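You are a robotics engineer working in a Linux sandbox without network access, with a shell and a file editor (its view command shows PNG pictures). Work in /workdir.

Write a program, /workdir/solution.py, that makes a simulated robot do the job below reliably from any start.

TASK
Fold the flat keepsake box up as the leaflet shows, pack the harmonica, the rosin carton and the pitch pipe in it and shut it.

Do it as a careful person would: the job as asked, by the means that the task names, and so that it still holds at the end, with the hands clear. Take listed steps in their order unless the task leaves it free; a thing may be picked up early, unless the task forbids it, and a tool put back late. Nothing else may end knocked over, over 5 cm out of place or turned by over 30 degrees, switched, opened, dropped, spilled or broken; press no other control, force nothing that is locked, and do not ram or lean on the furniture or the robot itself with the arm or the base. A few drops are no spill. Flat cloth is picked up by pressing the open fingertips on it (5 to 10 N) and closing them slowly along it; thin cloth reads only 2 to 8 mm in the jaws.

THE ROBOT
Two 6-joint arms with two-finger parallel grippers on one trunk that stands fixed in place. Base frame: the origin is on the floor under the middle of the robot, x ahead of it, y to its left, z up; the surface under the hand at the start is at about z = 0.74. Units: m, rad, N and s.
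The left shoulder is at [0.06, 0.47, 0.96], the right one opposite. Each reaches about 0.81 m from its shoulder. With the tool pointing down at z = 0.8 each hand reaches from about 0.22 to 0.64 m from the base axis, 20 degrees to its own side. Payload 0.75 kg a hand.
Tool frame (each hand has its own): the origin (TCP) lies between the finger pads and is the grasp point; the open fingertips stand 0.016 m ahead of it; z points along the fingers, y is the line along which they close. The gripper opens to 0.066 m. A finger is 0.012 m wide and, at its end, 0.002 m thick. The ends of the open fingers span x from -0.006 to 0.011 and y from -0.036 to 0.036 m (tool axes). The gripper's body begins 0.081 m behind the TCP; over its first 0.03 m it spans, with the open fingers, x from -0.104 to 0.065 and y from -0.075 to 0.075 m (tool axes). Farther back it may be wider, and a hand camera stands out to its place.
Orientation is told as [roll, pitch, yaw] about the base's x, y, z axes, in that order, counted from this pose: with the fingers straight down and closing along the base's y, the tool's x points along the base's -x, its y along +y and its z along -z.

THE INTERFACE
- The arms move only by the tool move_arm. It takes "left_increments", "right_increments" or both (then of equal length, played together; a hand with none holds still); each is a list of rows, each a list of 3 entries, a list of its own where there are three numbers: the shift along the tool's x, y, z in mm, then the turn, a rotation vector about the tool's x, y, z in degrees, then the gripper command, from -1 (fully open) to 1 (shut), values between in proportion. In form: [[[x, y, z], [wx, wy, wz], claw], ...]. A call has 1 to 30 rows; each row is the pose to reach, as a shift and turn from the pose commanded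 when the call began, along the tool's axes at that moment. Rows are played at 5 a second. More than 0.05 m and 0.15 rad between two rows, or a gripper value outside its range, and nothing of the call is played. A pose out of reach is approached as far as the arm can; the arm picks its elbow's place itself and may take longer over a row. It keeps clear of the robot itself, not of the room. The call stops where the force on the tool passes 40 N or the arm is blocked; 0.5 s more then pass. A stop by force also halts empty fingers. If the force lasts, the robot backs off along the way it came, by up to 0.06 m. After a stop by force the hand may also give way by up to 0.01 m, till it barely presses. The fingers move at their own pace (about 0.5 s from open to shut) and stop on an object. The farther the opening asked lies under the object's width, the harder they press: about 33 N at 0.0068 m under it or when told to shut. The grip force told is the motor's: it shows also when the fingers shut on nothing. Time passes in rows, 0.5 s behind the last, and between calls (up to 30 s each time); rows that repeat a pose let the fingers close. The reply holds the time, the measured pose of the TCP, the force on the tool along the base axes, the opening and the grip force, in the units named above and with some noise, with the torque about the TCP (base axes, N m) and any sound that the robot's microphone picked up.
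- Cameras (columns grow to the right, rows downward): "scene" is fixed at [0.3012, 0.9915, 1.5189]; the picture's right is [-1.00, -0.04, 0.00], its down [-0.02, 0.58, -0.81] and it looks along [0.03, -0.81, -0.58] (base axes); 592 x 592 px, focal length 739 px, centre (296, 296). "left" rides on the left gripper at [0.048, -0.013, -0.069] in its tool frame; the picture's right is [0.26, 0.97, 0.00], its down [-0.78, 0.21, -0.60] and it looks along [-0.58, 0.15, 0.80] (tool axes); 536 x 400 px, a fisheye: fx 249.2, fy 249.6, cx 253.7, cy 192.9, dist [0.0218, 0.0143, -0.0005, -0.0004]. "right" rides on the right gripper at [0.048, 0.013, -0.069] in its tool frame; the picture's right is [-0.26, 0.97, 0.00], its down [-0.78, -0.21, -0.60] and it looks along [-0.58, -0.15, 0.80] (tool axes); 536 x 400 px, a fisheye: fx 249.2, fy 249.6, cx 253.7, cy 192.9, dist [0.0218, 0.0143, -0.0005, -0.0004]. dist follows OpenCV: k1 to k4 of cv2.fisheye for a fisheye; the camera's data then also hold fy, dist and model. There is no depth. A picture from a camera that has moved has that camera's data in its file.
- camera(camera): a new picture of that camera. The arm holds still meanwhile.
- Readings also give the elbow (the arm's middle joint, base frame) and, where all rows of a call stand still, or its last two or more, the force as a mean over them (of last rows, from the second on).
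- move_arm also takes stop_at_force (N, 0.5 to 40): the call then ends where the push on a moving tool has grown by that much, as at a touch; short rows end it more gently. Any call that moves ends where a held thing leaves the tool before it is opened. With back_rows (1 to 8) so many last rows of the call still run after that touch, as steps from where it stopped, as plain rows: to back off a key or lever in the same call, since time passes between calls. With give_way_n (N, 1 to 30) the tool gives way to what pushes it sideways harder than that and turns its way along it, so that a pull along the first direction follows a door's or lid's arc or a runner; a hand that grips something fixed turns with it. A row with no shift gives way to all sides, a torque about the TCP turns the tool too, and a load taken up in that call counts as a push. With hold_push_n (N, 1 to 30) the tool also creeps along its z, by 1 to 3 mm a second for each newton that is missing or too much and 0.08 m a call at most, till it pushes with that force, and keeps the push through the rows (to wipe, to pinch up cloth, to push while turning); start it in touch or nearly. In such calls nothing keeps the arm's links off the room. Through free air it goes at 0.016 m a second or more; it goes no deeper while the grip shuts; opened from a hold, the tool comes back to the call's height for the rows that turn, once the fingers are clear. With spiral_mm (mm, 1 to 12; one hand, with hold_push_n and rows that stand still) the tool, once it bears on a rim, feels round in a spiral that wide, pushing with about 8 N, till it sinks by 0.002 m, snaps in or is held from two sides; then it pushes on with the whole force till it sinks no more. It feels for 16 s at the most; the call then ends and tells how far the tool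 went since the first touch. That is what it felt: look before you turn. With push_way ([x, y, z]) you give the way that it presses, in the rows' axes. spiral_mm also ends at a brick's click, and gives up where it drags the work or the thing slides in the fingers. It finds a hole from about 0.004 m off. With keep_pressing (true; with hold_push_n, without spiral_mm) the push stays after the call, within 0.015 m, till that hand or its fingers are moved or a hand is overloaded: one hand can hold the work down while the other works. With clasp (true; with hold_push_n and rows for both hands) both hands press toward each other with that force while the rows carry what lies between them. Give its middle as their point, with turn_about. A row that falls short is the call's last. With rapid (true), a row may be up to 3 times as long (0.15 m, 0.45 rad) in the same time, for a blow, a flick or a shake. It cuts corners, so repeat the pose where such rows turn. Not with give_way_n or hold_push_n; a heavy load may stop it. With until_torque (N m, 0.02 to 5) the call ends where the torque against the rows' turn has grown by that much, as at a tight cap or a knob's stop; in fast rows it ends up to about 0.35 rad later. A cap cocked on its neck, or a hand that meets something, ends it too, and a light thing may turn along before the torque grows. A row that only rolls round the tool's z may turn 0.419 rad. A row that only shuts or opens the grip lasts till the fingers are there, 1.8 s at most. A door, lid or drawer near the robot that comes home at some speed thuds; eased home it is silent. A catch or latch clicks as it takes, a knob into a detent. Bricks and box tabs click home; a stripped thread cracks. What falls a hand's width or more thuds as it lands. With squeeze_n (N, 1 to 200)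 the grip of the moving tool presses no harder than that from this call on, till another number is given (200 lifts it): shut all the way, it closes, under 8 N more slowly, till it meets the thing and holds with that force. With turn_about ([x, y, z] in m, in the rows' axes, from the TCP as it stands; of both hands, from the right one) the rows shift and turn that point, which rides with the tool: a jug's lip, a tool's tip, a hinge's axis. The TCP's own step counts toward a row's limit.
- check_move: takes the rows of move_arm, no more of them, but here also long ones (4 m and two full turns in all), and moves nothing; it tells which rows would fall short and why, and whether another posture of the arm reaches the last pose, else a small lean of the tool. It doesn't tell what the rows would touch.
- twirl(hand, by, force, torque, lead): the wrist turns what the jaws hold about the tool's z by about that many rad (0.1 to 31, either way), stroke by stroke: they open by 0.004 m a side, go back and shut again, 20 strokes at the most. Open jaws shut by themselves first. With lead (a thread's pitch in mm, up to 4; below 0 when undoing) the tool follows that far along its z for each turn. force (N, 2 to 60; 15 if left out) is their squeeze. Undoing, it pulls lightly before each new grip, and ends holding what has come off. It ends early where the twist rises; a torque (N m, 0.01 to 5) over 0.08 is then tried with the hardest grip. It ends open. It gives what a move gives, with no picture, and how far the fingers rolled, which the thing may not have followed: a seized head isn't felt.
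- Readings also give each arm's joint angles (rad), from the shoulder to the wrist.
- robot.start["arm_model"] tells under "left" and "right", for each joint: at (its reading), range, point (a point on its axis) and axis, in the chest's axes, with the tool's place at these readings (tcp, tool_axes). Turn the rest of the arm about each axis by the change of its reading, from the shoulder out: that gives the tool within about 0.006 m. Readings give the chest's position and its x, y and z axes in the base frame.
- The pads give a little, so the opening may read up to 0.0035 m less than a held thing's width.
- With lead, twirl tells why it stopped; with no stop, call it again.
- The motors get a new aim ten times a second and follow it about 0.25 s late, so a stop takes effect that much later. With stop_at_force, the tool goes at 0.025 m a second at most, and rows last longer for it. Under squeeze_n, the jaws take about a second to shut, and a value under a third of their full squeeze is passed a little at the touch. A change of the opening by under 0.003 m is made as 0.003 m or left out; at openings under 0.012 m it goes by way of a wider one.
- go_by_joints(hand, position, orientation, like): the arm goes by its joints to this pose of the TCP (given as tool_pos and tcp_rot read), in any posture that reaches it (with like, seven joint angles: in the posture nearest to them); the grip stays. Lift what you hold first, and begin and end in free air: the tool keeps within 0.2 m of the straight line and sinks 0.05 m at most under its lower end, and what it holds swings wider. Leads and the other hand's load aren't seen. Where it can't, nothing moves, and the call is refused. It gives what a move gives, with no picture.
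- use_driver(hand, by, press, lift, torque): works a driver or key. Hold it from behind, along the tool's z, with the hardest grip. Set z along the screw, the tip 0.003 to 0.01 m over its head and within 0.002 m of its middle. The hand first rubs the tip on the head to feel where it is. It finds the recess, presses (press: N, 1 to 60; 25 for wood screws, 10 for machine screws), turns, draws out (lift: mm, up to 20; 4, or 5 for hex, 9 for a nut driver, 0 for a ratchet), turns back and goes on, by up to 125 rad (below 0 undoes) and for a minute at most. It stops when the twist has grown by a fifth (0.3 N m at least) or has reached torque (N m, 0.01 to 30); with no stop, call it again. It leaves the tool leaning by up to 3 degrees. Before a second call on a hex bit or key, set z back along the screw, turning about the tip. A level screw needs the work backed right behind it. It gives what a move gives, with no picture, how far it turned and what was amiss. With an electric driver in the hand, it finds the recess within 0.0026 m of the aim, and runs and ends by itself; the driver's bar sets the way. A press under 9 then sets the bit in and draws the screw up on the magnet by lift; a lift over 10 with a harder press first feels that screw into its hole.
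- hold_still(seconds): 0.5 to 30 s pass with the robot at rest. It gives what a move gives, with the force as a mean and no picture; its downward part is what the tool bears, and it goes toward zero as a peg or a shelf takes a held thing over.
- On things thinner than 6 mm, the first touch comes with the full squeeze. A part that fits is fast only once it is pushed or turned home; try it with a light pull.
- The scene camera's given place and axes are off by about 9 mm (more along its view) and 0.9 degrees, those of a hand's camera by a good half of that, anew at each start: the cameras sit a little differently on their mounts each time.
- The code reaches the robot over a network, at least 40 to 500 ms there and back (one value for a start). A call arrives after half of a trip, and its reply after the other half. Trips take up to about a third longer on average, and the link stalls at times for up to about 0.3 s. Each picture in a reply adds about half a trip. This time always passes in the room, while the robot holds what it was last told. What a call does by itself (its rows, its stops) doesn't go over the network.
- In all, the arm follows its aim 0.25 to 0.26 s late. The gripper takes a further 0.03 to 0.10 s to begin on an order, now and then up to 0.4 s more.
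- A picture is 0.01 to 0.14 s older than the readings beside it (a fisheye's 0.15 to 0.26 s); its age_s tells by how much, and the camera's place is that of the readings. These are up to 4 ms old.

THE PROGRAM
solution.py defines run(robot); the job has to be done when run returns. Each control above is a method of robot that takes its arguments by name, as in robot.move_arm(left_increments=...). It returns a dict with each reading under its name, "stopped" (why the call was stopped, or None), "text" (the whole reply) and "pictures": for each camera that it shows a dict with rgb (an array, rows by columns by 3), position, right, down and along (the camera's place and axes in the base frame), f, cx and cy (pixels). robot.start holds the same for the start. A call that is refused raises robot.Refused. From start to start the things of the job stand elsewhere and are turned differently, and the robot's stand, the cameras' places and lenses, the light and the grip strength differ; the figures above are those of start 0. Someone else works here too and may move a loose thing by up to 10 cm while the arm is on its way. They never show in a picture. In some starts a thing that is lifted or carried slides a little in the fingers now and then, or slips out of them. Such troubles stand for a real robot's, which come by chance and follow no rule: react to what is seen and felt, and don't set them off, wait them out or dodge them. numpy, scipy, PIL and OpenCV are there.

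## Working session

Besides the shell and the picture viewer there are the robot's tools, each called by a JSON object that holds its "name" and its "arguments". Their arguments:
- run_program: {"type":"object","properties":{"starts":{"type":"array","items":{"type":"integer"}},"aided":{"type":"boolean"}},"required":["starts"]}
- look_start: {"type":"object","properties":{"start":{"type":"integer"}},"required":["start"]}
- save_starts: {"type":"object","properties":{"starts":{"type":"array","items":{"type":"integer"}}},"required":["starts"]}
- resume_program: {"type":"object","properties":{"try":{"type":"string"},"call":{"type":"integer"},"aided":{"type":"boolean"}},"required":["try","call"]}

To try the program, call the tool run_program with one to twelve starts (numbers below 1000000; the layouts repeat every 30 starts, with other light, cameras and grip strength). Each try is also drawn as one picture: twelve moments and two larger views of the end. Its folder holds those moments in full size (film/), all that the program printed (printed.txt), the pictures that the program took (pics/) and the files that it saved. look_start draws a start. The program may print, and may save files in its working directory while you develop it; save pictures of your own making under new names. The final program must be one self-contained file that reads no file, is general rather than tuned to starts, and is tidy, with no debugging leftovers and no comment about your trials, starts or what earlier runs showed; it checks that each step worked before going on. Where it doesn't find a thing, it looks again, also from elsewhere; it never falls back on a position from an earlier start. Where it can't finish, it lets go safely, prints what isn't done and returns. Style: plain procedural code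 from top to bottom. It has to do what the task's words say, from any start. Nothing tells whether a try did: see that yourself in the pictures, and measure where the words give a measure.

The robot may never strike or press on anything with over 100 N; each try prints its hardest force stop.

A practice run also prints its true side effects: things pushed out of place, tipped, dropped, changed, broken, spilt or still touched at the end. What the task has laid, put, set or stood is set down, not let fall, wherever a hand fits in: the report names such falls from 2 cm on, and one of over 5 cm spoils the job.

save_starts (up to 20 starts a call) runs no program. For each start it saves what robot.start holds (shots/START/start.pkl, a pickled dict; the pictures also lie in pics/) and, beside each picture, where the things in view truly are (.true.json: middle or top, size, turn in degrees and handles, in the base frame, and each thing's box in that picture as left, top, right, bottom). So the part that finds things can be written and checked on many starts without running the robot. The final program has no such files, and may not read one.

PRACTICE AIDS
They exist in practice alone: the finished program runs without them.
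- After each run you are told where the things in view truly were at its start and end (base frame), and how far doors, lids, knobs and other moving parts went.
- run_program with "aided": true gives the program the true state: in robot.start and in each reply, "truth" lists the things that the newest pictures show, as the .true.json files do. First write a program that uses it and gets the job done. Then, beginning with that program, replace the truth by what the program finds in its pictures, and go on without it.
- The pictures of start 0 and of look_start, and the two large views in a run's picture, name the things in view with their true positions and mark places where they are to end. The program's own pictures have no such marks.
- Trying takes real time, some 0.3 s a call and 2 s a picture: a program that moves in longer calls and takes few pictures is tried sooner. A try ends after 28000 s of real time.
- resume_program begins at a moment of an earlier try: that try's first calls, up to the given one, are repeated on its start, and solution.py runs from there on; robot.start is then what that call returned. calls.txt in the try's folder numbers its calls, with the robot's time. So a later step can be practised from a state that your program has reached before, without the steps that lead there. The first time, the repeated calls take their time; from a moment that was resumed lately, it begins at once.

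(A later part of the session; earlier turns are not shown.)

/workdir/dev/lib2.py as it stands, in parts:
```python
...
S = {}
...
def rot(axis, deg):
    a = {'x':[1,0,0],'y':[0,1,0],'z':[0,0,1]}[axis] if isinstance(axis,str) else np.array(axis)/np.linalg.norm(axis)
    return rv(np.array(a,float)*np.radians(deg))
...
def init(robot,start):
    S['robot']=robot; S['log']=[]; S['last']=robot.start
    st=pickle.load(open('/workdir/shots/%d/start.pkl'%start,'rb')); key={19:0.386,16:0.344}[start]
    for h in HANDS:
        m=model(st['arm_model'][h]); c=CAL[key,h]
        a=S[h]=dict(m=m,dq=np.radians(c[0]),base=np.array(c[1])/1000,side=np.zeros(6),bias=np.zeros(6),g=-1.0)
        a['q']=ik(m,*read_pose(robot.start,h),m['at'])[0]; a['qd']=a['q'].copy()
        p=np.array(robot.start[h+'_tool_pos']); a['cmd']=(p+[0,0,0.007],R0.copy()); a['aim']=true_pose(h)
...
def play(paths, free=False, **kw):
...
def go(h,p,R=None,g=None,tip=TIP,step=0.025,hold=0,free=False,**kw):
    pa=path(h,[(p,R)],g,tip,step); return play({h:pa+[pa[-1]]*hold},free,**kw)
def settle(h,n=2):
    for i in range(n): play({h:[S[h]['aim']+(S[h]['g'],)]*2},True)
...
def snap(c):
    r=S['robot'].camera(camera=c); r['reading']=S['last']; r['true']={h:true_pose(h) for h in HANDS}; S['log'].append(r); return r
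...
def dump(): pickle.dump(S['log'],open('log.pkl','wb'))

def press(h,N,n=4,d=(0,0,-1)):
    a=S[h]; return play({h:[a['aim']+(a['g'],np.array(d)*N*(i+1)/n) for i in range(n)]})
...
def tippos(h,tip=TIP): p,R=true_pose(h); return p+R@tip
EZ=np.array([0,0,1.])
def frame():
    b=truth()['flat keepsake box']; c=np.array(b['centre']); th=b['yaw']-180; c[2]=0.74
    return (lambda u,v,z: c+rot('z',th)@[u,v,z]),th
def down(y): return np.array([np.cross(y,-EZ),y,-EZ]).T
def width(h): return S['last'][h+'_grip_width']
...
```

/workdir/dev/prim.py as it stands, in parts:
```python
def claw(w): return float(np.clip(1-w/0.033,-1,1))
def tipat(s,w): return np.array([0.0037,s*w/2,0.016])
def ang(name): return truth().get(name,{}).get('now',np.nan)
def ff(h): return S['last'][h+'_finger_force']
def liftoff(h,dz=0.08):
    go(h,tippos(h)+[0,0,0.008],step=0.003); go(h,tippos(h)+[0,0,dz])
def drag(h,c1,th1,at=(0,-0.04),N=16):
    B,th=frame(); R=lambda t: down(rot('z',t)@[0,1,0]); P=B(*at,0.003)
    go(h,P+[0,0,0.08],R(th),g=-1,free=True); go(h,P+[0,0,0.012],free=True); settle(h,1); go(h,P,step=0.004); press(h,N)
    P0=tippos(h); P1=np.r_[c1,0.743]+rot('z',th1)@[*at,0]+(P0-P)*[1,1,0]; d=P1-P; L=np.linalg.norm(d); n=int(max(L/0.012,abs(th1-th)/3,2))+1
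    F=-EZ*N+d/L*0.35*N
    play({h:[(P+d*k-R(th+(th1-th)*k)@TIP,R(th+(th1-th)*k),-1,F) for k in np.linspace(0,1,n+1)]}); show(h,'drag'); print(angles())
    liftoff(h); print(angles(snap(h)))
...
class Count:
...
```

```bash
cd /workdir && cat > dev/e17.py <<'E'
def first(h,hinge,nrm,s,W,name,N=28,sq=14,A=5,rate=6,tmax=36,gap=0.005):
    B,th=frame(); P=B(*hinge,0.003); n=rot('z',th)@[*nrm,0]; sn=lambda a: np.sin(np.radians(a)); cs=lambda a: np.cos(np.radians(a))
    RR=lambda t: rot(np.cross(n,EZ),t)@down(s*n)
    row=lambda t,w,N,m=0,A=0: (Q+EZ*0.002*sn(max(t,0))-RR(t)@tipat(-s,w),RR(t),claw(w-m),-EZ*N-n*A)
    rel=lambda: (tippos(h,tipat(-s,width(h)))-frame()[0](*hinge,0.003))@n*1000
    d=0.066-W-gap; Q=P-n*d; w=0.066; out=tipat(s,w); inn=tipat(-s,w); E=Q+n*w; E[2]=0.74; t=-6
    go(h,E+[0,0,0.06],RR(t),g=-1,tip=out,free=True); go(h,E+[0,0,0.012],tip=out,free=True); settle(h,1)
    go(h,E,tip=out,step=0.004); press(h,14); z0=E[2]=tippos(h,out)[2]; t=-2.2
    play({h:[(E-RR(x)@out,RR(x),-1,-EZ*N) for x in (-5,-4,-3)]})
    for i in range(10):
        play({h:[(E-RR(t)@out,RR(t),-1,-EZ*N)]*2}); e=(tippos(h,out)[2]-z0)*1000
        if 0.2<e<0.9: break
        t+=0.4 if e<=0.2 else (0.5-e)/1.15
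    Q=S[h]['aim'][0]+S[h]['aim'][1]@inn; Q[2]=tippos(h,inn)[2]; wc=d+W; a0=ang(name)
    for i in range(6):
        w1=width(h); x=max(wc,w1-0.005) if i==0 else w1; r=play({h:[row(t,x,N,x-wc+0.012,A*(i>0))]*3},squeeze_n=sq)
        if i and width(h)>w1-0.0005: break
    wc=width(h)+0.0005; d=wc-W; msg='%s N%d sq%d A%d r%d a0 %.0f e %.1f w %.1f f %.0f in %.1f F%s'%(name,N,sq,A,rate,a0,(tippos(h,out)[2]-z0)*1000,wc*1000,ff(h),rel(),np.round(r[h+'_ft_force']))
    rows=[]
    for tt in np.r_[t+1.5,np.arange(t+5,tmax+0.1,rate)]:
        b=np.degrees(np.arcsin(d*sn(tt)/W)); w=d*cs(tt)+W*cs(b); rows.append(row(tt,w,N-5*tt/50,0.012,A))
    r=play({h:rows}); top=ang(name); msg+=' -> top %.0f/%.0f w %.1f in %.1f F%s'%(top,tt+b,width(h)*1000,rel(),np.round(r[h+'_ft_force']))
    w=width(h); m=2+int((0.066-w)/0.006)
    play({h:[row(tt,x,14) for x in np.linspace(min(w+0.004,0.066),0.066,m)]+[row(x,0.066,10) for x in np.linspace(tt-4,0,7)]})
    liftoff(h,0.06); snap(h); print(msg,'rest %.1f'%ang(name)); return ang(name)
def run(robot):
    init(Count(robot),19); h='right'
    drag(h,(0.43,-0.225),0)
    for a in (((0.0915,-0.02),(1,0),-1,0.0515,'left side'),((-0.0915,-0.02),(-1,0),1,0.0515,'right side'),((0.087,-0.255),(1,0),-1,0.0425,'left lid wing'),((-0.087,-0.255),(-1,0),1,0.0425,'right lid wing')):
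        for k in range(3):
            try:
                if first(h,*a)>5: break
            except Exception as e: print(str(e)[:150]); liftoff(h); break
E
cat dev/lib2.py dev/prim.py dev/e17.py > solution.py; python3 dev/dry.py 19 0.42 -0.2 0
```

```text
Traceback (most recent call last):
  File "/workdir/solution.py", line 243, in run
    if first(h,*a)>5: break
       ~~~~~^^^^^^
  File "/workdir/solution.py", line 218, in first
    go(h,E+[0,0,0.06],RR(t),g=-1,tip=out,free=True); go(h,E+[0,0,0.012],tip=out,free=True); settle(h,1)
                                                     ~~^^^^^^^^^^^^^^^^^^^^^^^^^^^^^^^^^^^
  File "/workdir/solution.py", line 97, in go
    pa=path(h,[(p,R)],g,tip,step); return play({h:pa+[pa[-1]]*hold},free,**kw)
                                          ~~~~^^^^^^^^^^^^^^^^^^^^^^^^^^^^^^^^
  File "/workdir/solution.py", line 55, in play
    if not ok: raise Exception('unreachable %s %s %s'%(h,p*1000,qn))
               ^^^^^^^^^^^^^^^^^^^^^^^^^^^^^^^^^^^^^^^^^^^^^^^^^^^^^
Exception: unreachable right [ 523.4 -451.3  795.4] [ 0.1  0.7  1.5  3.1 -1.1 -4.6]

During handling of the above exception, another exception occurred:

Traceback (most recent call last):
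  File "/workdir/dev/dry.py", line 31, in <module>
    with contextlib.redirect_stdout(io.StringIO()): runpy.run_path('/workdir/solution.py')['run'](r)
                                                    ~~~~~~~~~~~~~~~~~~~~~~~~~~~~~~~~~~~~~~~~~~~~~^^^
  File "/workdir/solution.py", line 244, in run
    except Exception as e: print(str(e)[:150]); liftoff(h); break
                                                ~~~~~~~^^^
  File "/workdir/solution.py", line 129, in liftoff
    go(h,tippos(h)+[0,0,0.008],step=0.003); go(h,tippos(h)+[0,0,dz])
    ~~^^^^^^^^^^^^^^^^^^^^^^^^^^^^^^^^^^^^
  File "/workdir/solution.py", line 97, in go
    pa=path(h,[(p,R)],g,tip,step); return play({h:pa+[pa[-1]]*hold},free,**kw)
                                          ~~~~^^^^^^^^^^^^^^^^^^^^^^^^^^^^^^^^
  File "/workdir/solution.py", line 55, in play
    if not ok: raise Exception('unreachable %s %s %s'%(h,p*1000,qn))
               ^^^^^^^^^^^^^^^^^^^^^^^^^^^^^^^^^^^^^^^^^^^^^^^^^^^^^
Exception: unreachable right [ 521.4 -451.4  821.2] [ 0.1  0.6  1.5  3.1 -1.1 -4.6]
```

{"name": "run_program", "arguments": {"starts": [19], "aided": true}}

```text
start 19: the program ran to its end; ended at 176 s after 116 calls; force stops 2, the hardest at 52 N; side effects: none; picture: runs/027_start19/film.png
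truly, at the start (base frame, m): flat keepsake box middle [0.386, -0.026, 0.741], turned 179.0 degrees; harmonica middle [0.341, 0.387, 0.749], turned -59.0 degrees; flat keepsake box inside top [0.386, -0.027, 0.743], turned 179.0 degrees; rosin carton middle [0.276, 0.246, 0.749], turned -162.0 degrees; pitch pipe middle [0.443, 0.278, 0.748], turned 76.0 degrees; flat keepsake box right side middle [0.269, -0.023, 0.741], turned to 0.0 degrees (shut 90.0, open 0.0); flat keepsake box right front ear middle [0.272, 0.1, 0.741], turned to -0.0 degrees (shut 90.0, open 0.0); flat keepsake box front wall middle [0.389, 0.097, 0.741], turned to -0.0 degrees (shut 90.0, open 0.0); flat keepsake box wall top middle [0.39, 0.125, 0.741], turned to -0.0 degrees (shut 90.0, open 0.0); flat keepsake box inner wall middle [0.39, 0.154, 0.741], turned to 0.0 degrees (shut 90.0, open 0.0); flat keepsake box right back ear middle [0.266, -0.144, 0.741], turned to 0.0 degrees (shut 90.0, open 0.0); flat keepsake box back wall middle [0.383, -0.148, 0.741], turned to -0.0 degrees (shut 90.0, open 0.0); flat keepsake box left side middle [0.503, -0.029, 0.741], turned to 0.0 degrees (shut 90.0, open 0.0); flat keepsake box left front ear middle [0.506, 0.094, 0.741], turned to -0.0 degrees (shut 90.0, open 0.0); flat keepsake box left back ear middle [0.5, -0.15, 0.741], turned to 0.0 degrees (shut 90.0, open 0.0); flat keepsake box right lid wing middle [0.272, -0.265, 0.741], turned to 0.0 degrees (shut 90.0, open 0.0)
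truly, at the end (base frame, m): flat keepsake box middle [0.446, -0.199, 0.742], turned -179.0 degrees; harmonica middle [0.341, 0.387, 0.749], turned -59.0 degrees; flat keepsake box inside top [0.446, -0.201, 0.743], turned -179.0 degrees; rosin carton middle [0.276, 0.246, 0.749], turned -162.0 degrees; pitch pipe middle [0.443, 0.278, 0.748], turned 76.0 degrees; flat keepsake box right lid wing middle [0.346, -0.444, 0.748], turned to 17.5 degrees (shut 90.0, open 0.0); flat keepsake box lid middle [0.452, -0.438, 0.741], turned to 0.0 degrees (shut 90.0, open 0.0); flat keepsake box right back ear middle [0.332, -0.324, 0.742], turned to 0.1 degrees (shut 90.0, open 0.0); flat keepsake box lid flap middle [0.455, -0.551, 0.742], turned to 0.2 degrees (shut 90.0, open 0.0); flat keepsake box back wall middle [0.449, -0.321, 0.742], turned to -0.0 degrees (shut 90.0, open 0.0); flat keepsake box left lid wing middle [0.559, -0.439, 0.746], turned to 12.7 degrees (shut 90.0, open 0.0); flat keepsake box right side middle [0.329, -0.202, 0.742], turned to 0.8 degrees (shut 90.0, open 0.0); flat keepsake box left back ear middle [0.566, -0.318, 0.745], turned to 0.1 degrees (shut 90.0, open 0.0); flat keepsake box left side middle [0.563, -0.196, 0.745], turned to 7.7 degrees (shut 90.0, open 0.0); flat keepsake box right front ear middle [0.327, -0.079, 0.742], turned to 0.1 degrees (shut 90.0, open 0.0); flat keepsake box front wall middle [0.444, -0.077, 0.742], turned to -0.0 degrees (shut 90.0, open 0.0)
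truly, parts that move: flat keepsake box right side turns from 90 (shut) to 0 (open) degrees: 0 at the start, 0 to 1.6 on the way, 0.8 at the end; flat keepsake box right front ear turns from 90 (shut) to 0 (open) degrees: -0 at the start, -0 to 0.1 on the way, 0.1 at the end; flat keepsake box front wall turns from 90 (shut) to 0 (open) degrees: -0 at the start, -0 to 0.2 on the way, -0 at the end; flat keepsake box wall top turns from 90 (shut) to 0 (open) degrees: -0 at the start, -0 to -0 on the way, 0 at the end; flat keepsake box inner wall turns from 90 (shut) to 0 (open) degrees: 0 at the start, 0 to 0 on the way, -0 at the end; flat keepsake box right back ear turns from 90 (shut) to 0 (open) degrees: 0 at the start, 0 to 0.1 on the way, 0.1 at the end; flat keepsake box back wall turns from 90 (shut) to 0 (open) degrees: -0 at the start, -0.1 to -0 on the way, -0 at the end; flat keepsake box left side turns from 90 (shut) to 0 (open) degrees: 0 at the start, 0 to 8.3 on the way, 7.7 at the end
drag r err [-0.6 -3.9 -0.8] [-1.1 -0.4  1.1] F [6.1, 8.8, 5.6] w 0.066
 | [0.426, -0.206, 0.741] 176.0 0
 | [0.427, -0.21, 0.742] 176.0 0
STOPPED stopped in row 7 (right hand): the held thing left the tool; the commanded pose is now the measured one
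left side N28 sq14 A5 r6 a0 0 e -0.5 w 52.1 f 4 in -0.8 F[16.  4. 16.] -> top 8/34 w 39.2 in 2.4 F[-0. -1.  1.] rest 7.6
right side N28 sq14 A5 r6 a0 0 e 0.3 w 55.3 f 12 in -3.8 F[-12.  -7.  26.] -> top 0/35 w 40.4 in -2.1 F[-11.  -2.  20.] rest 0.3
right side N28 sq14 A5 r6 a0 0 e 0.3 w 60.7 f 12 in -9.5 F[-10.  -4.  21.] -> top 1/38 w 47.6 in -8.4 F[-13.  -2.  22.] rest 1.1
right side N28 sq14 A5 r6 a0 1 e 0.4 w 60.1 f 12 in -8.7 F[-9. -2. 26.] -> top 1/38 w 46.8 in -7.6 F[-10.  -3.  23.] rest 0.8
["right hand out of reach, approached as far as the arm can: row 8 (row 8: the arm can't take that pose from this posture; short by 0.005 m and 0.07 r
STOPPED stopped in row 4 (right hand): the force on the tool passed its limit at 52 N (the readings are from after the stop); the commanded pose is now the measured one
STOPPED stopped in row 4 (right hand): the force on the tool passed its limit at 49 N (the readings are from after the stop); the commanded pose is now the measured one
right lid wing N28 sq14 A5 r6 a0 0 e -0.3 w 49.9 f 0 in -6.8 F[-7.  0. 10.] -> top 0/38 w 49.0 in -5.5 F[2. 1. 9.] rest 0.3
right lid wing N28 sq14 A5 r6 a0 0 e -0.2 w 56.1 f 12 in -14.5 F[-14.   0.  32.] -> top 45/43 w 51.6 in -13.9 F[-17.  -2.  26.] rest 17.5
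```

```bash
cd /workdir && cat > dev/e18.py <<'E'
def first(h,hinge,nrm,s,W,name,N=24,sq=12,A=0,ts=(1,2,4,6,8),const=True,gap=0.005):
    B,th=frame(); P=B(*hinge,0.003); n=rot('z',th)@[*nrm,0]; sn=lambda a: np.sin(np.radians(a)); cs=lambda a: np.cos(np.radians(a))
    RR=lambda t: rot(np.cross(n,EZ),t)@down(s*n)
    row=lambda t,w,N,g,A=0: (Q+EZ*0.002*sn(max(t,0))-RR(t)@tipat(-s,w),RR(t),g,-EZ*N-n*A)
    rel=lambda: (tippos(h,tipat(-s,width(h)))-frame()[0](*hinge,0.003))@n*1000
    d=0.066-W-gap; Q=P-n*d; w=0.066; out=tipat(s,w); inn=tipat(-s,w); E=Q+n*w; E[2]=0.74; t=-6
    go(h,E+[0,0,0.03],RR(t),g=-1,tip=out,free=True); go(h,E+[0,0,0.012],tip=out,free=True); settle(h,1)
    go(h,E,tip=out,step=0.004); press(h,14); z0=E[2]=tippos(h,out)[2]; t=-2.2
    play({h:[(E-RR(x)@out,RR(x),-1,-EZ*N) for x in (-5,-4,-3)]})
    for i in range(10):
        play({h:[(E-RR(t)@out,RR(t),-1,-EZ*N)]*2}); e=(tippos(h,out)[2]-z0)*1000
        if 0.3<e<0.9: break
        t+=0.4 if e<=0.3 else (0.5-e)/1.15
    Q=S[h]['aim'][0]+S[h]['aim'][1]@inn; Q[2]=tippos(h,inn)[2]; wc=d+W; a0=ang(name); g=claw(wc-0.016)
    for i in range(6):
        w1=width(h); x=max(wc,w1-0.005) if i==0 else w1; r=play({h:[row(t,x,N,g,A*(i>0))]*3},squeeze_n=sq)
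        if i and width(h)>w1-0.0005: break
    wc=width(h)+0.0005; zo=lambda: (tippos(h,tipat(s,width(h)))[2]-z0)*1000
    msg='%s sq%d A%d n%d c%d a0 %.0f e %.1f w %.1f f %.0f in %.1f |'%(name[0],sq,A,len(ts),const,a0,zo(),wc*1000,ff(h),rel())
    rows=[row(t+x,wc,N,g if const else claw(wc-0.012-0.0001*x),A) for x in ts]
    for k in range(3):
        r=play({h:rows}); rows=rows[-1:]*3; msg+=' slip %.1f w %.1f f %.0f'%(zo()-W*1000*sn(ang(name)),width(h)*1000,ff(h))
    w=width(h); tt=t+ts[-1]
    play({h:[row(tt,x,14,claw(x)) for x in np.linspace(min(w+0.004,0.066),0.066,3)]+[row(0,0.066,10,-1)]})
    go(h,tippos(h)+[0,0,0.012],step=0.003); print(msg)
def run(robot):
    init(Count(robot),19); h='right'
    drag(h,(0.41,-0.225),0)
    for a in (((-0.0915,-0.02),(-1,0),1,0.0515,'right side'),((0.0915,-0.02),(1,0),-1,0.0515,'left side')):
        go(h,frame()[0](0,0,0.08)); go(h,frame()[0](a[0][0],0,0.08)); snap(h)
        for k in (dict(),dict(const=False),dict(ts=(1.5,8)),dict(A=5),dict(sq=6),dict(sq=16,N=28)):
            first(h,*a,**k)
E
cat dev/lib2.py dev/prim.py dev/e18.py > solution.py; python3 dev/dry.py 19 0.41 -0.2 0
```

```text
dry ok 288 moves
```

{"name": "run_program", "arguments": {"starts": [19], "aided": true}}

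```text
start 19: the program ran to its end; ended at 281 s after 205 calls; force stops 0; side effects: none; picture: runs/028_start19/film.png
truly, at the start (base frame, m): flat keepsake box middle [0.386, -0.026, 0.741], turned 179.0 degrees; harmonica middle [0.341, 0.387, 0.749], turned -59.0 degrees; flat keepsake box inside top [0.386, -0.027, 0.743], turned 179.0 degrees; rosin carton middle [0.276, 0.246, 0.749], turned -162.0 degrees; pitch pipe middle [0.443, 0.278, 0.748], turned 76.0 degrees; flat keepsake box right side middle [0.269, -0.023, 0.741], turned to 0.0 degrees (shut 90.0, open 0.0); flat keepsake box right front ear middle [0.272, 0.1, 0.741], turned to -0.0 degrees (shut 90.0, open 0.0); flat keepsake box front wall middle [0.389, 0.097, 0.741], turned to -0.0 degrees (shut 90.0, open 0.0); flat keepsake box wall top middle [0.39, 0.125, 0.741], turned to -0.0 degrees (shut 90.0, open 0.0); flat keepsake box inner wall middle [0.39, 0.154, 0.741], turned to 0.0 degrees (shut 90.0, open 0.0); flat keepsake box right back ear middle [0.266, -0.144, 0.741], turned to 0.0 degrees (shut 90.0, open 0.0); flat keepsake box back wall middle [0.383, -0.148, 0.741], turned to -0.0 degrees (shut 90.0, open 0.0); flat keepsake box left side middle [0.503, -0.029, 0.741], turned to 0.0 degrees (shut 90.0, open 0.0); flat keepsake box left front ear middle [0.506, 0.094, 0.741], turned to -0.0 degrees (shut 90.0, open 0.0); flat keepsake box left back ear middle [0.5, -0.15, 0.741], turned to 0.0 degrees (shut 90.0, open 0.0); flat keepsake box right lid wing middle [0.272, -0.265, 0.741], turned to 0.0 degrees (shut 90.0, open 0.0)
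truly, at the end (base frame, m): flat keepsake box middle [0.407, -0.193, 0.742], turned 178.0 degrees; harmonica middle [0.341, 0.387, 0.749], turned -59.0 degrees; rosin carton middle [0.276, 0.246, 0.749], turned -162.0 degrees; pitch pipe middle [0.443, 0.278, 0.748], turned 76.0 degrees; flat keepsake box left side middle [0.524, -0.198, 0.742], turned to 0.0 degrees (shut 90.0, open 0.0); flat keepsake box left back ear middle [0.519, -0.32, 0.742], turned to 0.1 degrees (shut 90.0, open 0.0); flat keepsake box left front ear middle [0.529, -0.075, 0.742], turned to 0.0 degrees (shut 90.0, open 0.0); flat keepsake box back wall middle [0.402, -0.315, 0.741], turned to -0.0 degrees (shut 90.0, open 0.0); flat keepsake box front wall middle [0.412, -0.071, 0.742], turned to 0.1 degrees (shut 90.0, open 0.0); flat keepsake box wall top middle [0.413, -0.042, 0.742], turned to -0.0 degrees (shut 90.0, open 0.0); flat keepsake box left lid wing middle [0.505, -0.44, 0.742], turned to 0.0 degrees (shut 90.0, open 0.0); flat keepsake box inner wall middle [0.414, -0.014, 0.742], turned to -0.0 degrees (shut 90.0, open 0.0); flat keepsake box right side middle [0.29, -0.189, 0.742], turned to 0.0 degrees (shut 90.0, open 0.0); flat keepsake box lid middle [0.398, -0.432, 0.741], turned to 0.0 degrees (shut 90.0, open 0.0); flat keepsake box right back ear middle [0.286, -0.31, 0.742], turned to 0.1 degrees (shut 90.0, open 0.0); box leaflet middle [0.759, -0.119, 0.873], turned -92.0 degrees
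truly, parts that move: flat keepsake box right side turns from 90 (shut) to 0 (open) degrees: 0 at the start, 0 to 9.6 on the way, 0 at the end; flat keepsake box right front ear turns from 90 (shut) to 0 (open) degrees: -0 at the start, -0 to -0 on the way, 0 at the end; flat keepsake box front wall turns from 90 (shut) to 0 (open) degrees: -0 at the start, -0 to 0.2 on the way, 0.1 at the end; flat keepsake box wall top turns from 90 (shut) to 0 (open) degrees: -0 at the start, -0 to -0 on the way, -0 at the end; flat keepsake box inner wall turns from 90 (shut) to 0 (open) degrees: 0 at the start, 0 to 0 on the way, -0 at the end; flat keepsake box right back ear turns from 90 (shut) to 0 (open) degrees: 0 at the start, 0 to 0.1 on the way, 0.1 at the end; flat keepsake box back wall turns from 90 (shut) to 0 (open) degrees: -0 at the start, -0 to -0 on the way, -0 at the end; flat keepsake box left side turns from 90 (shut) to 0 (open) degrees: 0 at the start, 0 to 10 on the way, 0 at the end
drag r err [-0.2 -3.2 -0.9] [-1.   0.1  1.3] F [6.6, 8.9, 5.0] w 0.066
 | [0.408, -0.204, 0.741] 177.0 0
 | [0.408, -0.205, 0.741] 177.0 0
r sq12 A0 n5 c1 a0 0 e 1.1 w 60.5 f 10 in -9.5 | slip 0.8 w 59.6 f 10 slip 0.8 w 59.6 f 9 slip 0.8 w 59.6 f 9
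r sq12 A0 n5 c0 a0 0 e 1.4 w 59.3 f 9 in -8.0 | slip 1.1 w 58.4 f 10 slip 0.9 w 58.4 f 10 slip 1.0 w 58.4 f 9
r sq12 A0 n2 c1 a0 0 e 1.2 w 60.1 f 10 in -9.1 | slip 1.0 w 59.2 f 10 slip 0.9 w 59.2 f 9 slip 1.0 w 59.2 f 10
r sq12 A5 n5 c1 a0 0 e 0.7 w 57.5 f 9 in -6.2 | slip 0.8 w 56.8 f 9 slip 0.8 w 56.8 f 10 slip 0.8 w 56.8 f 10
r sq6 A0 n5 c1 a0 0 e 1.3 w 58.9 f 6 in -7.3 | slip 1.2 w 58.2 f 6 slip 1.3 w 58.0 f 6 slip 1.3 w 58.0 f 6
r sq16 A0 n5 c1 a0 0 e 0.6 w 60.7 f 14 in -9.3 | slip 0.4 w 59.8 f 14 slip 0.3 w 59.8 f 13 slip 0.4 w 59.8 f 16
l sq12 A0 n5 c1 a0 0 e 0.5 w 62.5 f 10 in -11.9 | slip -0.0 w 61.6 f 9 slip -0.0 w 61.6 f 9 slip -0.0 w 61.6 f 10
l sq12 A0 n5 c0 a0 0 e 0.7 w 60.7 f 10 in -9.6 | slip 0.4 w 60.0 f 10 slip 0.4 w 60.0 f 10 slip 0.8 w 58.6 f 9
l sq12 A0 n2 c1 a0 0 e 0.5 w 61.5 f 10 in -11.2 | slip -0.0 w 59.6 f 10 slip -0.1 w 59.6 f 10 slip -0.2 w 59.6 f 10
l sq12 A5 n5 c1 a0 0 e 0.5 w 58.7 f 9 in -7.9 | slip 0.1 w 56.2 f 9 slip 0.0 w 56.2 f 10 slip 0.1 w 56.2 f 10
l sq6 A0 n5 c1 a0 0 e 0.8 w 61.3 f 6 in -10.6 | slip 0.4 w 60.4 f 6 slip 0.3 w 60.2 f 5 slip 0.5 w 60.2 f 6
l sq16 A0 n5 c1 a0 0 e 0.9 w 62.3 f 14 in -10.9 | slip 0.5 w 61.4 f 14 slip 0.5 w 61.4 f 14 slip 0.5 w 61.4 f 14
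```

```bash
cd /workdir && python3 - <<'E'
s=open('dev/e18.py').read()
a=s.index("    rows=[row(t+x"); b=s.index("    w=width(h); tt=")
s=s[:a]+'''    for x in range(4,41,3):
        r=play({h:[row(t+x-y,wc,N,g,A) for y in (2,1,0)]}); msg+=' %.0f:%.1f/%.1f/%.0f'%(ang(name),zo()-W*1000*sn(ang(name)),width(h)*1000,ff(h)); ts=[x]
        if x in (10,): snap(h)
        if ff(h)<2: break
'''+s[b:]
s=s.replace("+[row(0,0.066,10,-1)]})","+[row(x,0.066,10,-1) for x in np.linspace(tt,0,6)]})").replace("print(msg)","print(msg,'rest %.1f'%ang(name))")
s=s[:s.index("def run")]+'''def run(robot):
    init(Count(robot),19); h='right'
    drag(h,(0.41,-0.225),0)
    for a,ks in ((((-0.0915,-0.02),(-1,0),1,0.0515,'right side'),(dict(sq=6),dict(sq=9),dict(sq=12))),(((0.0915,-0.02),(1,0),-1,0.0515,'left side'),(dict(sq=6),dict(sq=9),dict(sq=12)))):
        go(h,frame()[0](0,0,0.08)); go(h,frame()[0](a[0][0],0,0.08)); snap(h)
        for k in ks:
            if ang(a[4])<5: first(h,*a,**k)
    dump()
'''
open('dev/e19.py','w').write(s)
E
cat dev/lib2.py dev/prim.py dev/e19.py > solution.py; python3 dev/dry.py 19 0.41 -0.2 0
```

```text
dry ok 138 moves
```

{"name": "run_program", "arguments": {"starts": [19], "aided": true}}

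```text
start 19: the program ran to its end; ended at 184 s after 130 calls; force stops 0; side effects: none; picture: runs/029_start19/film.png
truly, at the start (base frame, m): flat keepsake box middle [0.386, -0.026, 0.741], turned 179.0 degrees; harmonica middle [0.341, 0.387, 0.749], turned -59.0 degrees; flat keepsake box inside top [0.386, -0.027, 0.743], turned 179.0 degrees; rosin carton middle [0.276, 0.246, 0.749], turned -162.0 degrees; pitch pipe middle [0.443, 0.278, 0.748], turned 76.0 degrees; flat keepsake box right side middle [0.269, -0.023, 0.741], turned to 0.0 degrees (shut 90.0, open 0.0); flat keepsake box right front ear middle [0.272, 0.1, 0.741], turned to -0.0 degrees (shut 90.0, open 0.0); flat keepsake box front wall middle [0.389, 0.097, 0.741], turned to -0.0 degrees (shut 90.0, open 0.0); flat keepsake box wall top middle [0.39, 0.125, 0.741], turned to -0.0 degrees (shut 90.0, open 0.0); flat keepsake box inner wall middle [0.39, 0.154, 0.741], turned to 0.0 degrees (shut 90.0, open 0.0); flat keepsake box right back ear middle [0.266, -0.144, 0.741], turned to 0.0 degrees (shut 90.0, open 0.0); flat keepsake box back wall middle [0.383, -0.148, 0.741], turned to -0.0 degrees (shut 90.0, open 0.0); flat keepsake box left side middle [0.503, -0.029, 0.741], turned to 0.0 degrees (shut 90.0, open 0.0); flat keepsake box left front ear middle [0.506, 0.094, 0.741], turned to -0.0 degrees (shut 90.0, open 0.0); flat keepsake box left back ear middle [0.5, -0.15, 0.741], turned to 0.0 degrees (shut 90.0, open 0.0); flat keepsake box right lid wing middle [0.272, -0.265, 0.741], turned to 0.0 degrees (shut 90.0, open 0.0)
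truly, at the end (base frame, m): flat keepsake box middle [0.396, -0.203, 0.742], turned 178.0 degrees; harmonica middle [0.341, 0.387, 0.749], turned -59.0 degrees; flat keepsake box inside top [0.396, -0.204, 0.743], turned 178.0 degrees; rosin carton middle [0.276, 0.246, 0.749], turned -162.0 degrees; pitch pipe middle [0.443, 0.278, 0.748], turned 76.0 degrees; flat keepsake box left side middle [0.513, -0.208, 0.742], turned to 0.1 degrees (shut 90.0, open 0.0); flat keepsake box left back ear middle [0.508, -0.329, 0.742], turned to 0.0 degrees (shut 90.0, open 0.0); flat keepsake box left front ear middle [0.518, -0.085, 0.742], turned to 0.0 degrees (shut 90.0, open 0.0); flat keepsake box back wall middle [0.391, -0.325, 0.742], turned to -0.0 degrees (shut 90.0, open 0.0); flat keepsake box front wall middle [0.401, -0.081, 0.742], turned to 0.1 degrees (shut 90.0, open 0.0); flat keepsake box wall top middle [0.403, -0.052, 0.742], turned to -0.0 degrees (shut 90.0, open 0.0); flat keepsake box left lid wing middle [0.493, -0.45, 0.742], turned to 0.0 degrees (shut 90.0, open 0.0); flat keepsake box inner wall middle [0.404, -0.023, 0.742], turned to -0.0 degrees (shut 90.0, open 0.0); flat keepsake box right side middle [0.281, -0.198, 0.751], turned to 22.4 degrees (shut 90.0, open 0.0); flat keepsake box lid middle [0.386, -0.442, 0.741], turned to -0.0 degrees (shut 90.0, open 0.0); flat keepsake box right back ear middle [0.276, -0.32, 0.751], turned to 0.0 degrees (shut 90.0, open 0.0)
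truly, parts that move: flat keepsake box right side turns from 90 (shut) to 0 (open) degrees: 0 at the start, 0 to 49.1 on the way, 22.4 at the end; flat keepsake box right front ear turns from 90 (shut) to 0 (open) degrees: -0 at the start, -0 to -0 on the way, 0 at the end; flat keepsake box front wall turns from 90 (shut) to 0 (open) degrees: -0 at the start, -0 to 0.1 on the way, 0.1 at the end; flat keepsake box wall top turns from 90 (shut) to 0 (open) degrees: -0 at the start, -0 to -0 on the way, -0 at the end; flat keepsake box inner wall turns from 90 (shut) to 0 (open) degrees: 0 at the start, 0 to 0 on the way, -0 at the end; flat keepsake box right back ear turns from 90 (shut) to 0 (open) degrees: 0 at the start, 0 to 0 on the way, 0 at the end; flat keepsake box back wall turns from 90 (shut) to 0 (open) degrees: -0 at the start, -0 to -0 on the way, -0 at the end; flat keepsake box left side turns from 90 (shut) to 0 (open) degrees: 0 at the start, 0 to 14.5 on the way, 0.1 at the end
drag r err [-0.2 -4.7 -0.8] [-0.8  0.1  1.5] F [5.8, 7.8, 3.4] w 0.066
 | [0.407, -0.207, 0.741] 177.0 0
 | [0.407, -0.207, 0.742] 177.0 0
r sq6 A0 n5 c1 a0 0 e 1.4 w 59.7 f 8 in -8.6 | 4:1.3/59.0/6 8:1.3/58.8/6 0:9.6/46.6/0 rest 0.0
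r sq9 A0 n5 c1 a0 0 e 1.2 w 60.1 f 7 in -8.4 | 5:0.8/59.4/6 8:0.7/59.2/5 11:0.9/59.0/9 14:0.7/58.8/9 18:0.9/58.6/8 21:1.1/58.2/7 4:14.3/46.0/0 rest 4.5
r sq12 A0 n5 c1 a0 4 e 1.0 w 59.3 f 10 in -8.0 | 9:-3.3/58.8/10 12:-3.7/58.6/10 16:-3.3/58.2/10 19:-3.3/58.0/10 22:-3.3/58.0/10 26:-3.2/57.6/9 29:-3.4/57.2/9 32:-3.0/57.0/9 36:-2.8/56.6/10 39:-2.9/56.2/10 42:-2.8/55.8/10 46:-2.5/55.4/10 49:-2.6/54.8/9 rest 22.4
l sq6 A0 n5 c1 a0 0 e 0.7 w 57.9 f 7 in -7.0 | 5:0.5/57.2/6 8:0.3/57.2/5 10:0.5/56.8/5 14:0.4/56.8/4 0:12.6/45.4/0 rest 0.0
l sq9 A0 n5 c1 a0 0 e 0.8 w 60.9 f 9 in -10.8 | 4:0.7/59.8/7 8:0.8/59.2/10 11:0.8/59.2/8 0:10.5/46.8/0 rest 0.0
l sq12 A0 n5 c1 a0 0 e 0.5 w 60.5 f 9 in -9.4 | 5:-0.1/60.0/9 8:-0.0/59.8/10 11:0.2/58.8/10 14:-0.0/58.8/10 0:11.9/45.0/0 rest 0.1
```

```bash
cd /workdir && cat > dev/e20.py <<'E'
def first(h,hinge,nrm,s,W,name,N=26,sq=14,A=5,D=0.006,tmax=24,gap=0.005):
    B,th=frame(); P=B(*hinge,0.003); n=rot('z',th)@[*nrm,0]; sn=lambda a: np.sin(np.radians(a)); cs=lambda a: np.cos(np.radians(a))
    RR=lambda t: rot(np.cross(n,EZ),t)@down(s*n)
    row=lambda t,w,N,g,A=0,D=0: (Q-n*D+EZ*0.002*sn(max(t,0))-RR(t)@tipat(-s,w),RR(t),g,-EZ*N-n*A)
    rel=lambda: (tippos(h,tipat(-s,width(h)))-frame()[0](*hinge,0.003))@n*1000
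    d=0.066-W-gap; Q=P-n*d; w=0.066; out=tipat(s,w); inn=tipat(-s,w); E=Q+n*w; E[2]=0.74; t=-6
    go(h,E+[0,0,0.05],RR(t),g=-1,tip=out,free=True); go(h,E+[0,0,0.012],tip=out,free=True); settle(h,1); snap(h)
    go(h,E,tip=out,step=0.004); press(h,14); z0=E[2]=tippos(h,out)[2]; t=-2.2
    play({h:[(E-RR(x)@out,RR(x),-1,-EZ*N) for x in (-5,-4,-3)]})
    for i in range(10):
        play({h:[(E-RR(t)@out,RR(t),-1,-EZ*N)]*2}); e=(tippos(h,out)[2]-z0)*1000
        if 0.3<e<0.9: break
        t+=0.4 if e<=0.3 else (0.5-e)/1.15
    Q=S[h]['aim'][0]+S[h]['aim'][1]@inn; Q[2]=tippos(h,inn)[2]; wc=d+W; a0=ang(name); g=claw(wc-0.016)
    for i in range(6):
        w1=width(h); x=max(wc,w1-0.005) if i==0 else w1; r=play({h:[row(t,x,N,g,A*(i>0))]*3},squeeze_n=sq)
        if i and width(h)>w1-0.0005: break
    wc=width(h)+0.0005; zo=lambda: (tippos(h,tipat(s,width(h)))[2]-z0)*1000; e1=np.cross(n,EZ)
    msg='%s N%d sq%d A%d D%d a0 %.0f w %.1f in %.1f |'%(name,N,sq,A,D*1000,a0,wc*1000,rel()); i0=tippos(h,tipat(-s,width(h))); o0=tippos(h,tipat(s,width(h)))
    for x in range(6,tmax+1,6):
        r=play({h:[row(t+y,wc,N,g,A,D*y/tmax) for y in np.arange(x-4.5,x+0.1,1.5)]}); i1=tippos(h,tipat(-s,width(h)))-i0; o1=tippos(h,tipat(s,width(h)))-o0
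        msg+=' %.0f:w%.1f n%.1f e%.1f/%.1f'%(ang(name),width(h)*1000,i1@n*1000,i1@e1*1000,(o1-i1)@e1*1000); tt=t+x
        if ff(h)<2: break
    msg+=' in %.1f F%s'%(rel(),np.round(r[h+'_ft_force'])); Q=tippos(h,tipat(-s,width(h))); w=width(h)
    play({h:[row(tt,x,14,claw(x)) for x in np.linspace(min(w+0.004,0.066),0.066,3)]+[row(x,0.066,10,-1) for x in np.linspace(tt,0,5)]})
    liftoff(h,0.05); print(msg,'rest %.1f'%ang(name))
def tries(h,a,ks):
    for k in ks:
        first(h,*a,**k)
        if ang(a[4])>2: break
def run(robot):
    init(Count(robot),19); h='right'; ks=[dict(sq=9,A=-3,D=-0.004),dict(sq=9,A=0,D=0),dict(sq=9),dict(sq=14),dict(sq=18,N=30)]
    tries(h,((0.087,-0.255),(1,0),-1,0.0425,'left lid wing'),ks)
    tries(h,((0,-0.330),(0,-1),1,0.042,'lid flap'),ks)
    drag(h,(0.42,-0.225),0)
    tries(h,((0.0915,-0.02),(1,0),-1,0.0515,'left side'),ks)
    tries(h,((-0.0915,-0.02),(-1,0),1,0.0515,'right side'),ks)
E
cat dev/lib2.py dev/prim.py dev/e20.py > solution.py; python3 dev/dry.py 19 0.41 -0.1 0
```

```text
Traceback (most recent call last):
  File "/workdir/dev/dry.py", line 31, in <module>
    with contextlib.redirect_stdout(io.StringIO()): runpy.run_path('/workdir/solution.py')['run'](r)
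                                                    ~~~~~~~~~~~~~~~~~~~~~~~~~~~~~~~~~~~~~~~~~~~~~^^^
  File "/workdir/solution.py", line 245, in run
    tries(h,((0,-0.330),(0,-1),1,0.042,'lid flap'),ks)
    ~~~~~^^^^^^^^^^^^^^^^^^^^^^^^^^^^^^^^^^^^^^^^^^^^^
  File "/workdir/solution.py", line 240, in tries
    first(h,*a,**k)
    ~~~~~^^^^^^^^^^
  File "/workdir/solution.py", line 218, in first
    go(h,E+[0,0,0.05],RR(t),g=-1,tip=out,free=True); go(h,E+[0,0,0.012],tip=out,free=True); settle(h,1); snap(h)
    ~~^^^^^^^^^^^^^^^^^^^^^^^^^^^^^^^^^^^^^^^^^^^^^
  File "/workdir/solution.py", line 97, in go
    pa=path(h,[(p,R)],g,tip,step); return play({h:pa+[pa[-1]]*hold},free,**kw)
                                          ~~~~^^^^^^^^^^^^^^^^^^^^^^^^^^^^^^^^
  File "/workdir/solution.py", line 55, in play
    if not ok: raise Exception('unreachable %s %s %s'%(h,p*1000,qn))
               ^^^^^^^^^^^^^^^^^^^^^^^^^^^^^^^^^^^^^^^^^^^^^^^^^^^^^
Exception: unreachable right [ 411.4 -438.2  805.7] [ 0.1  0.3  2.1  0.1  0.8 -3.1]
```

{"name": "run_program", "arguments": {"starts": [19], "aided": true}}

```text
start 19: the program crashed; ended at 97 s after 67 calls; force stops 0; side effects: none; picture: runs/030_start19/film.png
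truly, at the start (base frame, m): flat keepsake box middle [0.386, -0.026, 0.741], turned 179.0 degrees; harmonica middle [0.341, 0.387, 0.749], turned -59.0 degrees; flat keepsake box inside top [0.386, -0.027, 0.743], turned 179.0 degrees; rosin carton middle [0.276, 0.246, 0.749], turned -162.0 degrees; pitch pipe middle [0.443, 0.278, 0.748], turned 76.0 degrees; flat keepsake box right side middle [0.269, -0.023, 0.741], turned to 0.0 degrees (shut 90.0, open 0.0); flat keepsake box right front ear middle [0.272, 0.1, 0.741], turned to -0.0 degrees (shut 90.0, open 0.0); flat keepsake box front wall middle [0.389, 0.097, 0.741], turned to -0.0 degrees (shut 90.0, open 0.0); flat keepsake box wall top middle [0.39, 0.125, 0.741], turned to -0.0 degrees (shut 90.0, open 0.0); flat keepsake box inner wall middle [0.39, 0.154, 0.741], turned to 0.0 degrees (shut 90.0, open 0.0); flat keepsake box right back ear middle [0.266, -0.144, 0.741], turned to 0.0 degrees (shut 90.0, open 0.0); flat keepsake box back wall middle [0.383, -0.148, 0.741], turned to -0.0 degrees (shut 90.0, open 0.0); flat keepsake box left side middle [0.503, -0.029, 0.741], turned to 0.0 degrees (shut 90.0, open 0.0); flat keepsake box left front ear middle [0.506, 0.094, 0.741], turned to -0.0 degrees (shut 90.0, open 0.0); flat keepsake box left back ear middle [0.5, -0.15, 0.741], turned to 0.0 degrees (shut 90.0, open 0.0); flat keepsake box right lid wing middle [0.272, -0.265, 0.741], turned to 0.0 degrees (shut 90.0, open 0.0)
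truly, at the end (base frame, m): flat keepsake box middle [0.377, -0.023, 0.742], turned 176.0 degrees; harmonica middle [0.341, 0.387, 0.749], turned -59.0 degrees; flat keepsake box inside top [0.377, -0.025, 0.743], turned 176.0 degrees; rosin carton middle [0.276, 0.246, 0.749], turned -162.0 degrees; pitch pipe middle [0.443, 0.278, 0.748], turned 76.0 degrees; flat keepsake box lid flap middle [0.351, -0.373, 0.746], turned to 11.2 degrees (shut 90.0, open 0.0); flat keepsake box lid middle [0.359, -0.262, 0.741], turned to 0.0 degrees (shut 90.0, open 0.0); flat keepsake box left lid wing middle [0.465, -0.273, 0.745], turned to 11.4 degrees (shut 90.0, open 0.0); flat keepsake box right lid wing middle [0.252, -0.257, 0.742], turned to 0.1 degrees (shut 90.0, open 0.0); flat keepsake box back wall middle [0.368, -0.145, 0.742], turned to -0.0 degrees (shut 90.0, open 0.0); flat keepsake box left back ear middle [0.484, -0.153, 0.742], turned to 0.0 degrees (shut 90.0, open 0.0); flat keepsake box right back ear middle [0.251, -0.136, 0.742], turned to 0.0 degrees (shut 90.0, open 0.0); flat keepsake box inner wall middle [0.39, 0.156, 0.742], turned to -0.0 degrees (shut 90.0, open 0.0); flat keepsake box left side middle [0.494, -0.032, 0.742], turned to 0.0 degrees (shut 90.0, open 0.0); flat keepsake box right side middle [0.26, -0.014, 0.742], turned to 0.0 degrees (shut 90.0, open 0.0); flat keepsake box wall top middle [0.388, 0.128, 0.742], turned to 0.0 degrees (shut 90.0, open 0.0)
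truly, parts that move: flat keepsake box right side turns from 90 (shut) to 0 (open) degrees: 0 at the start, 0 to 0 on the way, 0 at the end; flat keepsake box right front ear turns from 90 (shut) to 0 (open) degrees: -0 at the start, -0 to -0 on the way, -0 at the end; flat keepsake box front wall turns from 90 (shut) to 0 (open) degrees: -0 at the start, -0 to -0 on the way, -0 at the end; flat keepsake box wall top turns from 90 (shut) to 0 (open) degrees: -0 at the start, -0 to -0 on the way, 0 at the end; flat keepsake box inner wall turns from 90 (shut) to 0 (open) degrees: 0 at the start, 0 to 0 on the way, -0 at the end; flat keepsake box right back ear turns from 90 (shut) to 0 (open) degrees: 0 at the start, 0 to 0 on the way, 0 at the end; flat keepsake box back wall turns from 90 (shut) to 0 (open) degrees: -0 at the start, -0.1 to -0 on the way, -0 at the end; flat keepsake box left side turns from 90 (shut) to 0 (open) degrees: 0 at the start, 0 to 0 on the way, 0 at the end
left lid wing N26 sq9 A-3 D-4 a0 0 w 60.3 in -19.3 | 8:w59.4 n0.0 e0.5/0.0 0:w46.4 n1.4 e0.4/0.3 in -18.8 F[-1.  2. 17.] rest 0.0
left lid wing N26 sq9 A0 D0 a0 0 w 62.5 in -19.1 | 9:w61.6 n-0.9 e0.2/0.1 0:w48.6 n-1.9 e1.0/0.4 in -20.0 F[ 6.  3. 15.] rest 0.1
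left lid wing N26 sq9 A5 D6 a0 0 w 62.5 in -19.6 | 8:w61.6 n-5.1 e0.3/0.8 16:w61.0 n-7.0 e0.5/1.0 25:w60.0 n-8.0 e0.5/1.1 34:w58.8 n-8.5 e0.6/1.2 in -19.6 F[11.  4. 11.] rest 11.4
lid flap N26 sq9 A-3 D-4 a0 0 w 62.3 in -17.9 | 8:w61.6 n0.4 e0.2/-0.0 16:w61.0 n0.3 e-0.1/0.1 25:w60.0 n0.3 e-0.1/0.1 32:w58.8 n0.2 e-0.0/0.2 in -17.6 F[-8. -4. 26.] rest 11.2
Traceback (most recent call last):
  File "solution.py", line 246, in run
    drag(h,(0.42,-0.225),0)
    ~~~~^^^^^^^^^^^^^^^^^^^
  File "solution.py", line 132, in drag
    go(h,P+[0,0,0.08],R(th),g=-1,free=True); go(h,P+[0,0,0.012],free=True); settle(h,1); go(h,P,step=0.004); press(h,N)
    ~~^^^^^^^^^^^^^^^^^^^^^^^^^^^^^^^^^^^^^
  File "solution.py", line 97, in go
    pa=path(h,[(p,R)],g,tip,step); return play({h:pa+[pa[-1]]*hold},free,**kw)
                                          ~~~~^^^^^^^^^^^^^^^^^^^^^^^^^^^^^^^^
  File "solution.py", line 55, in play
    if not ok: raise Exception('unreachable %s %s %s'%(h,p*1000,qn))
               ^^^^^^^^^^^^^^^^^^^^^^^^^^^^^^^^^^^^^^^^^^^^^^^^^^^^^
Exception: unreachable right [ 353.1 -320.7  820.5] [ 0.5  0.2  2.1 -0.1  0.8 -3. ]
```

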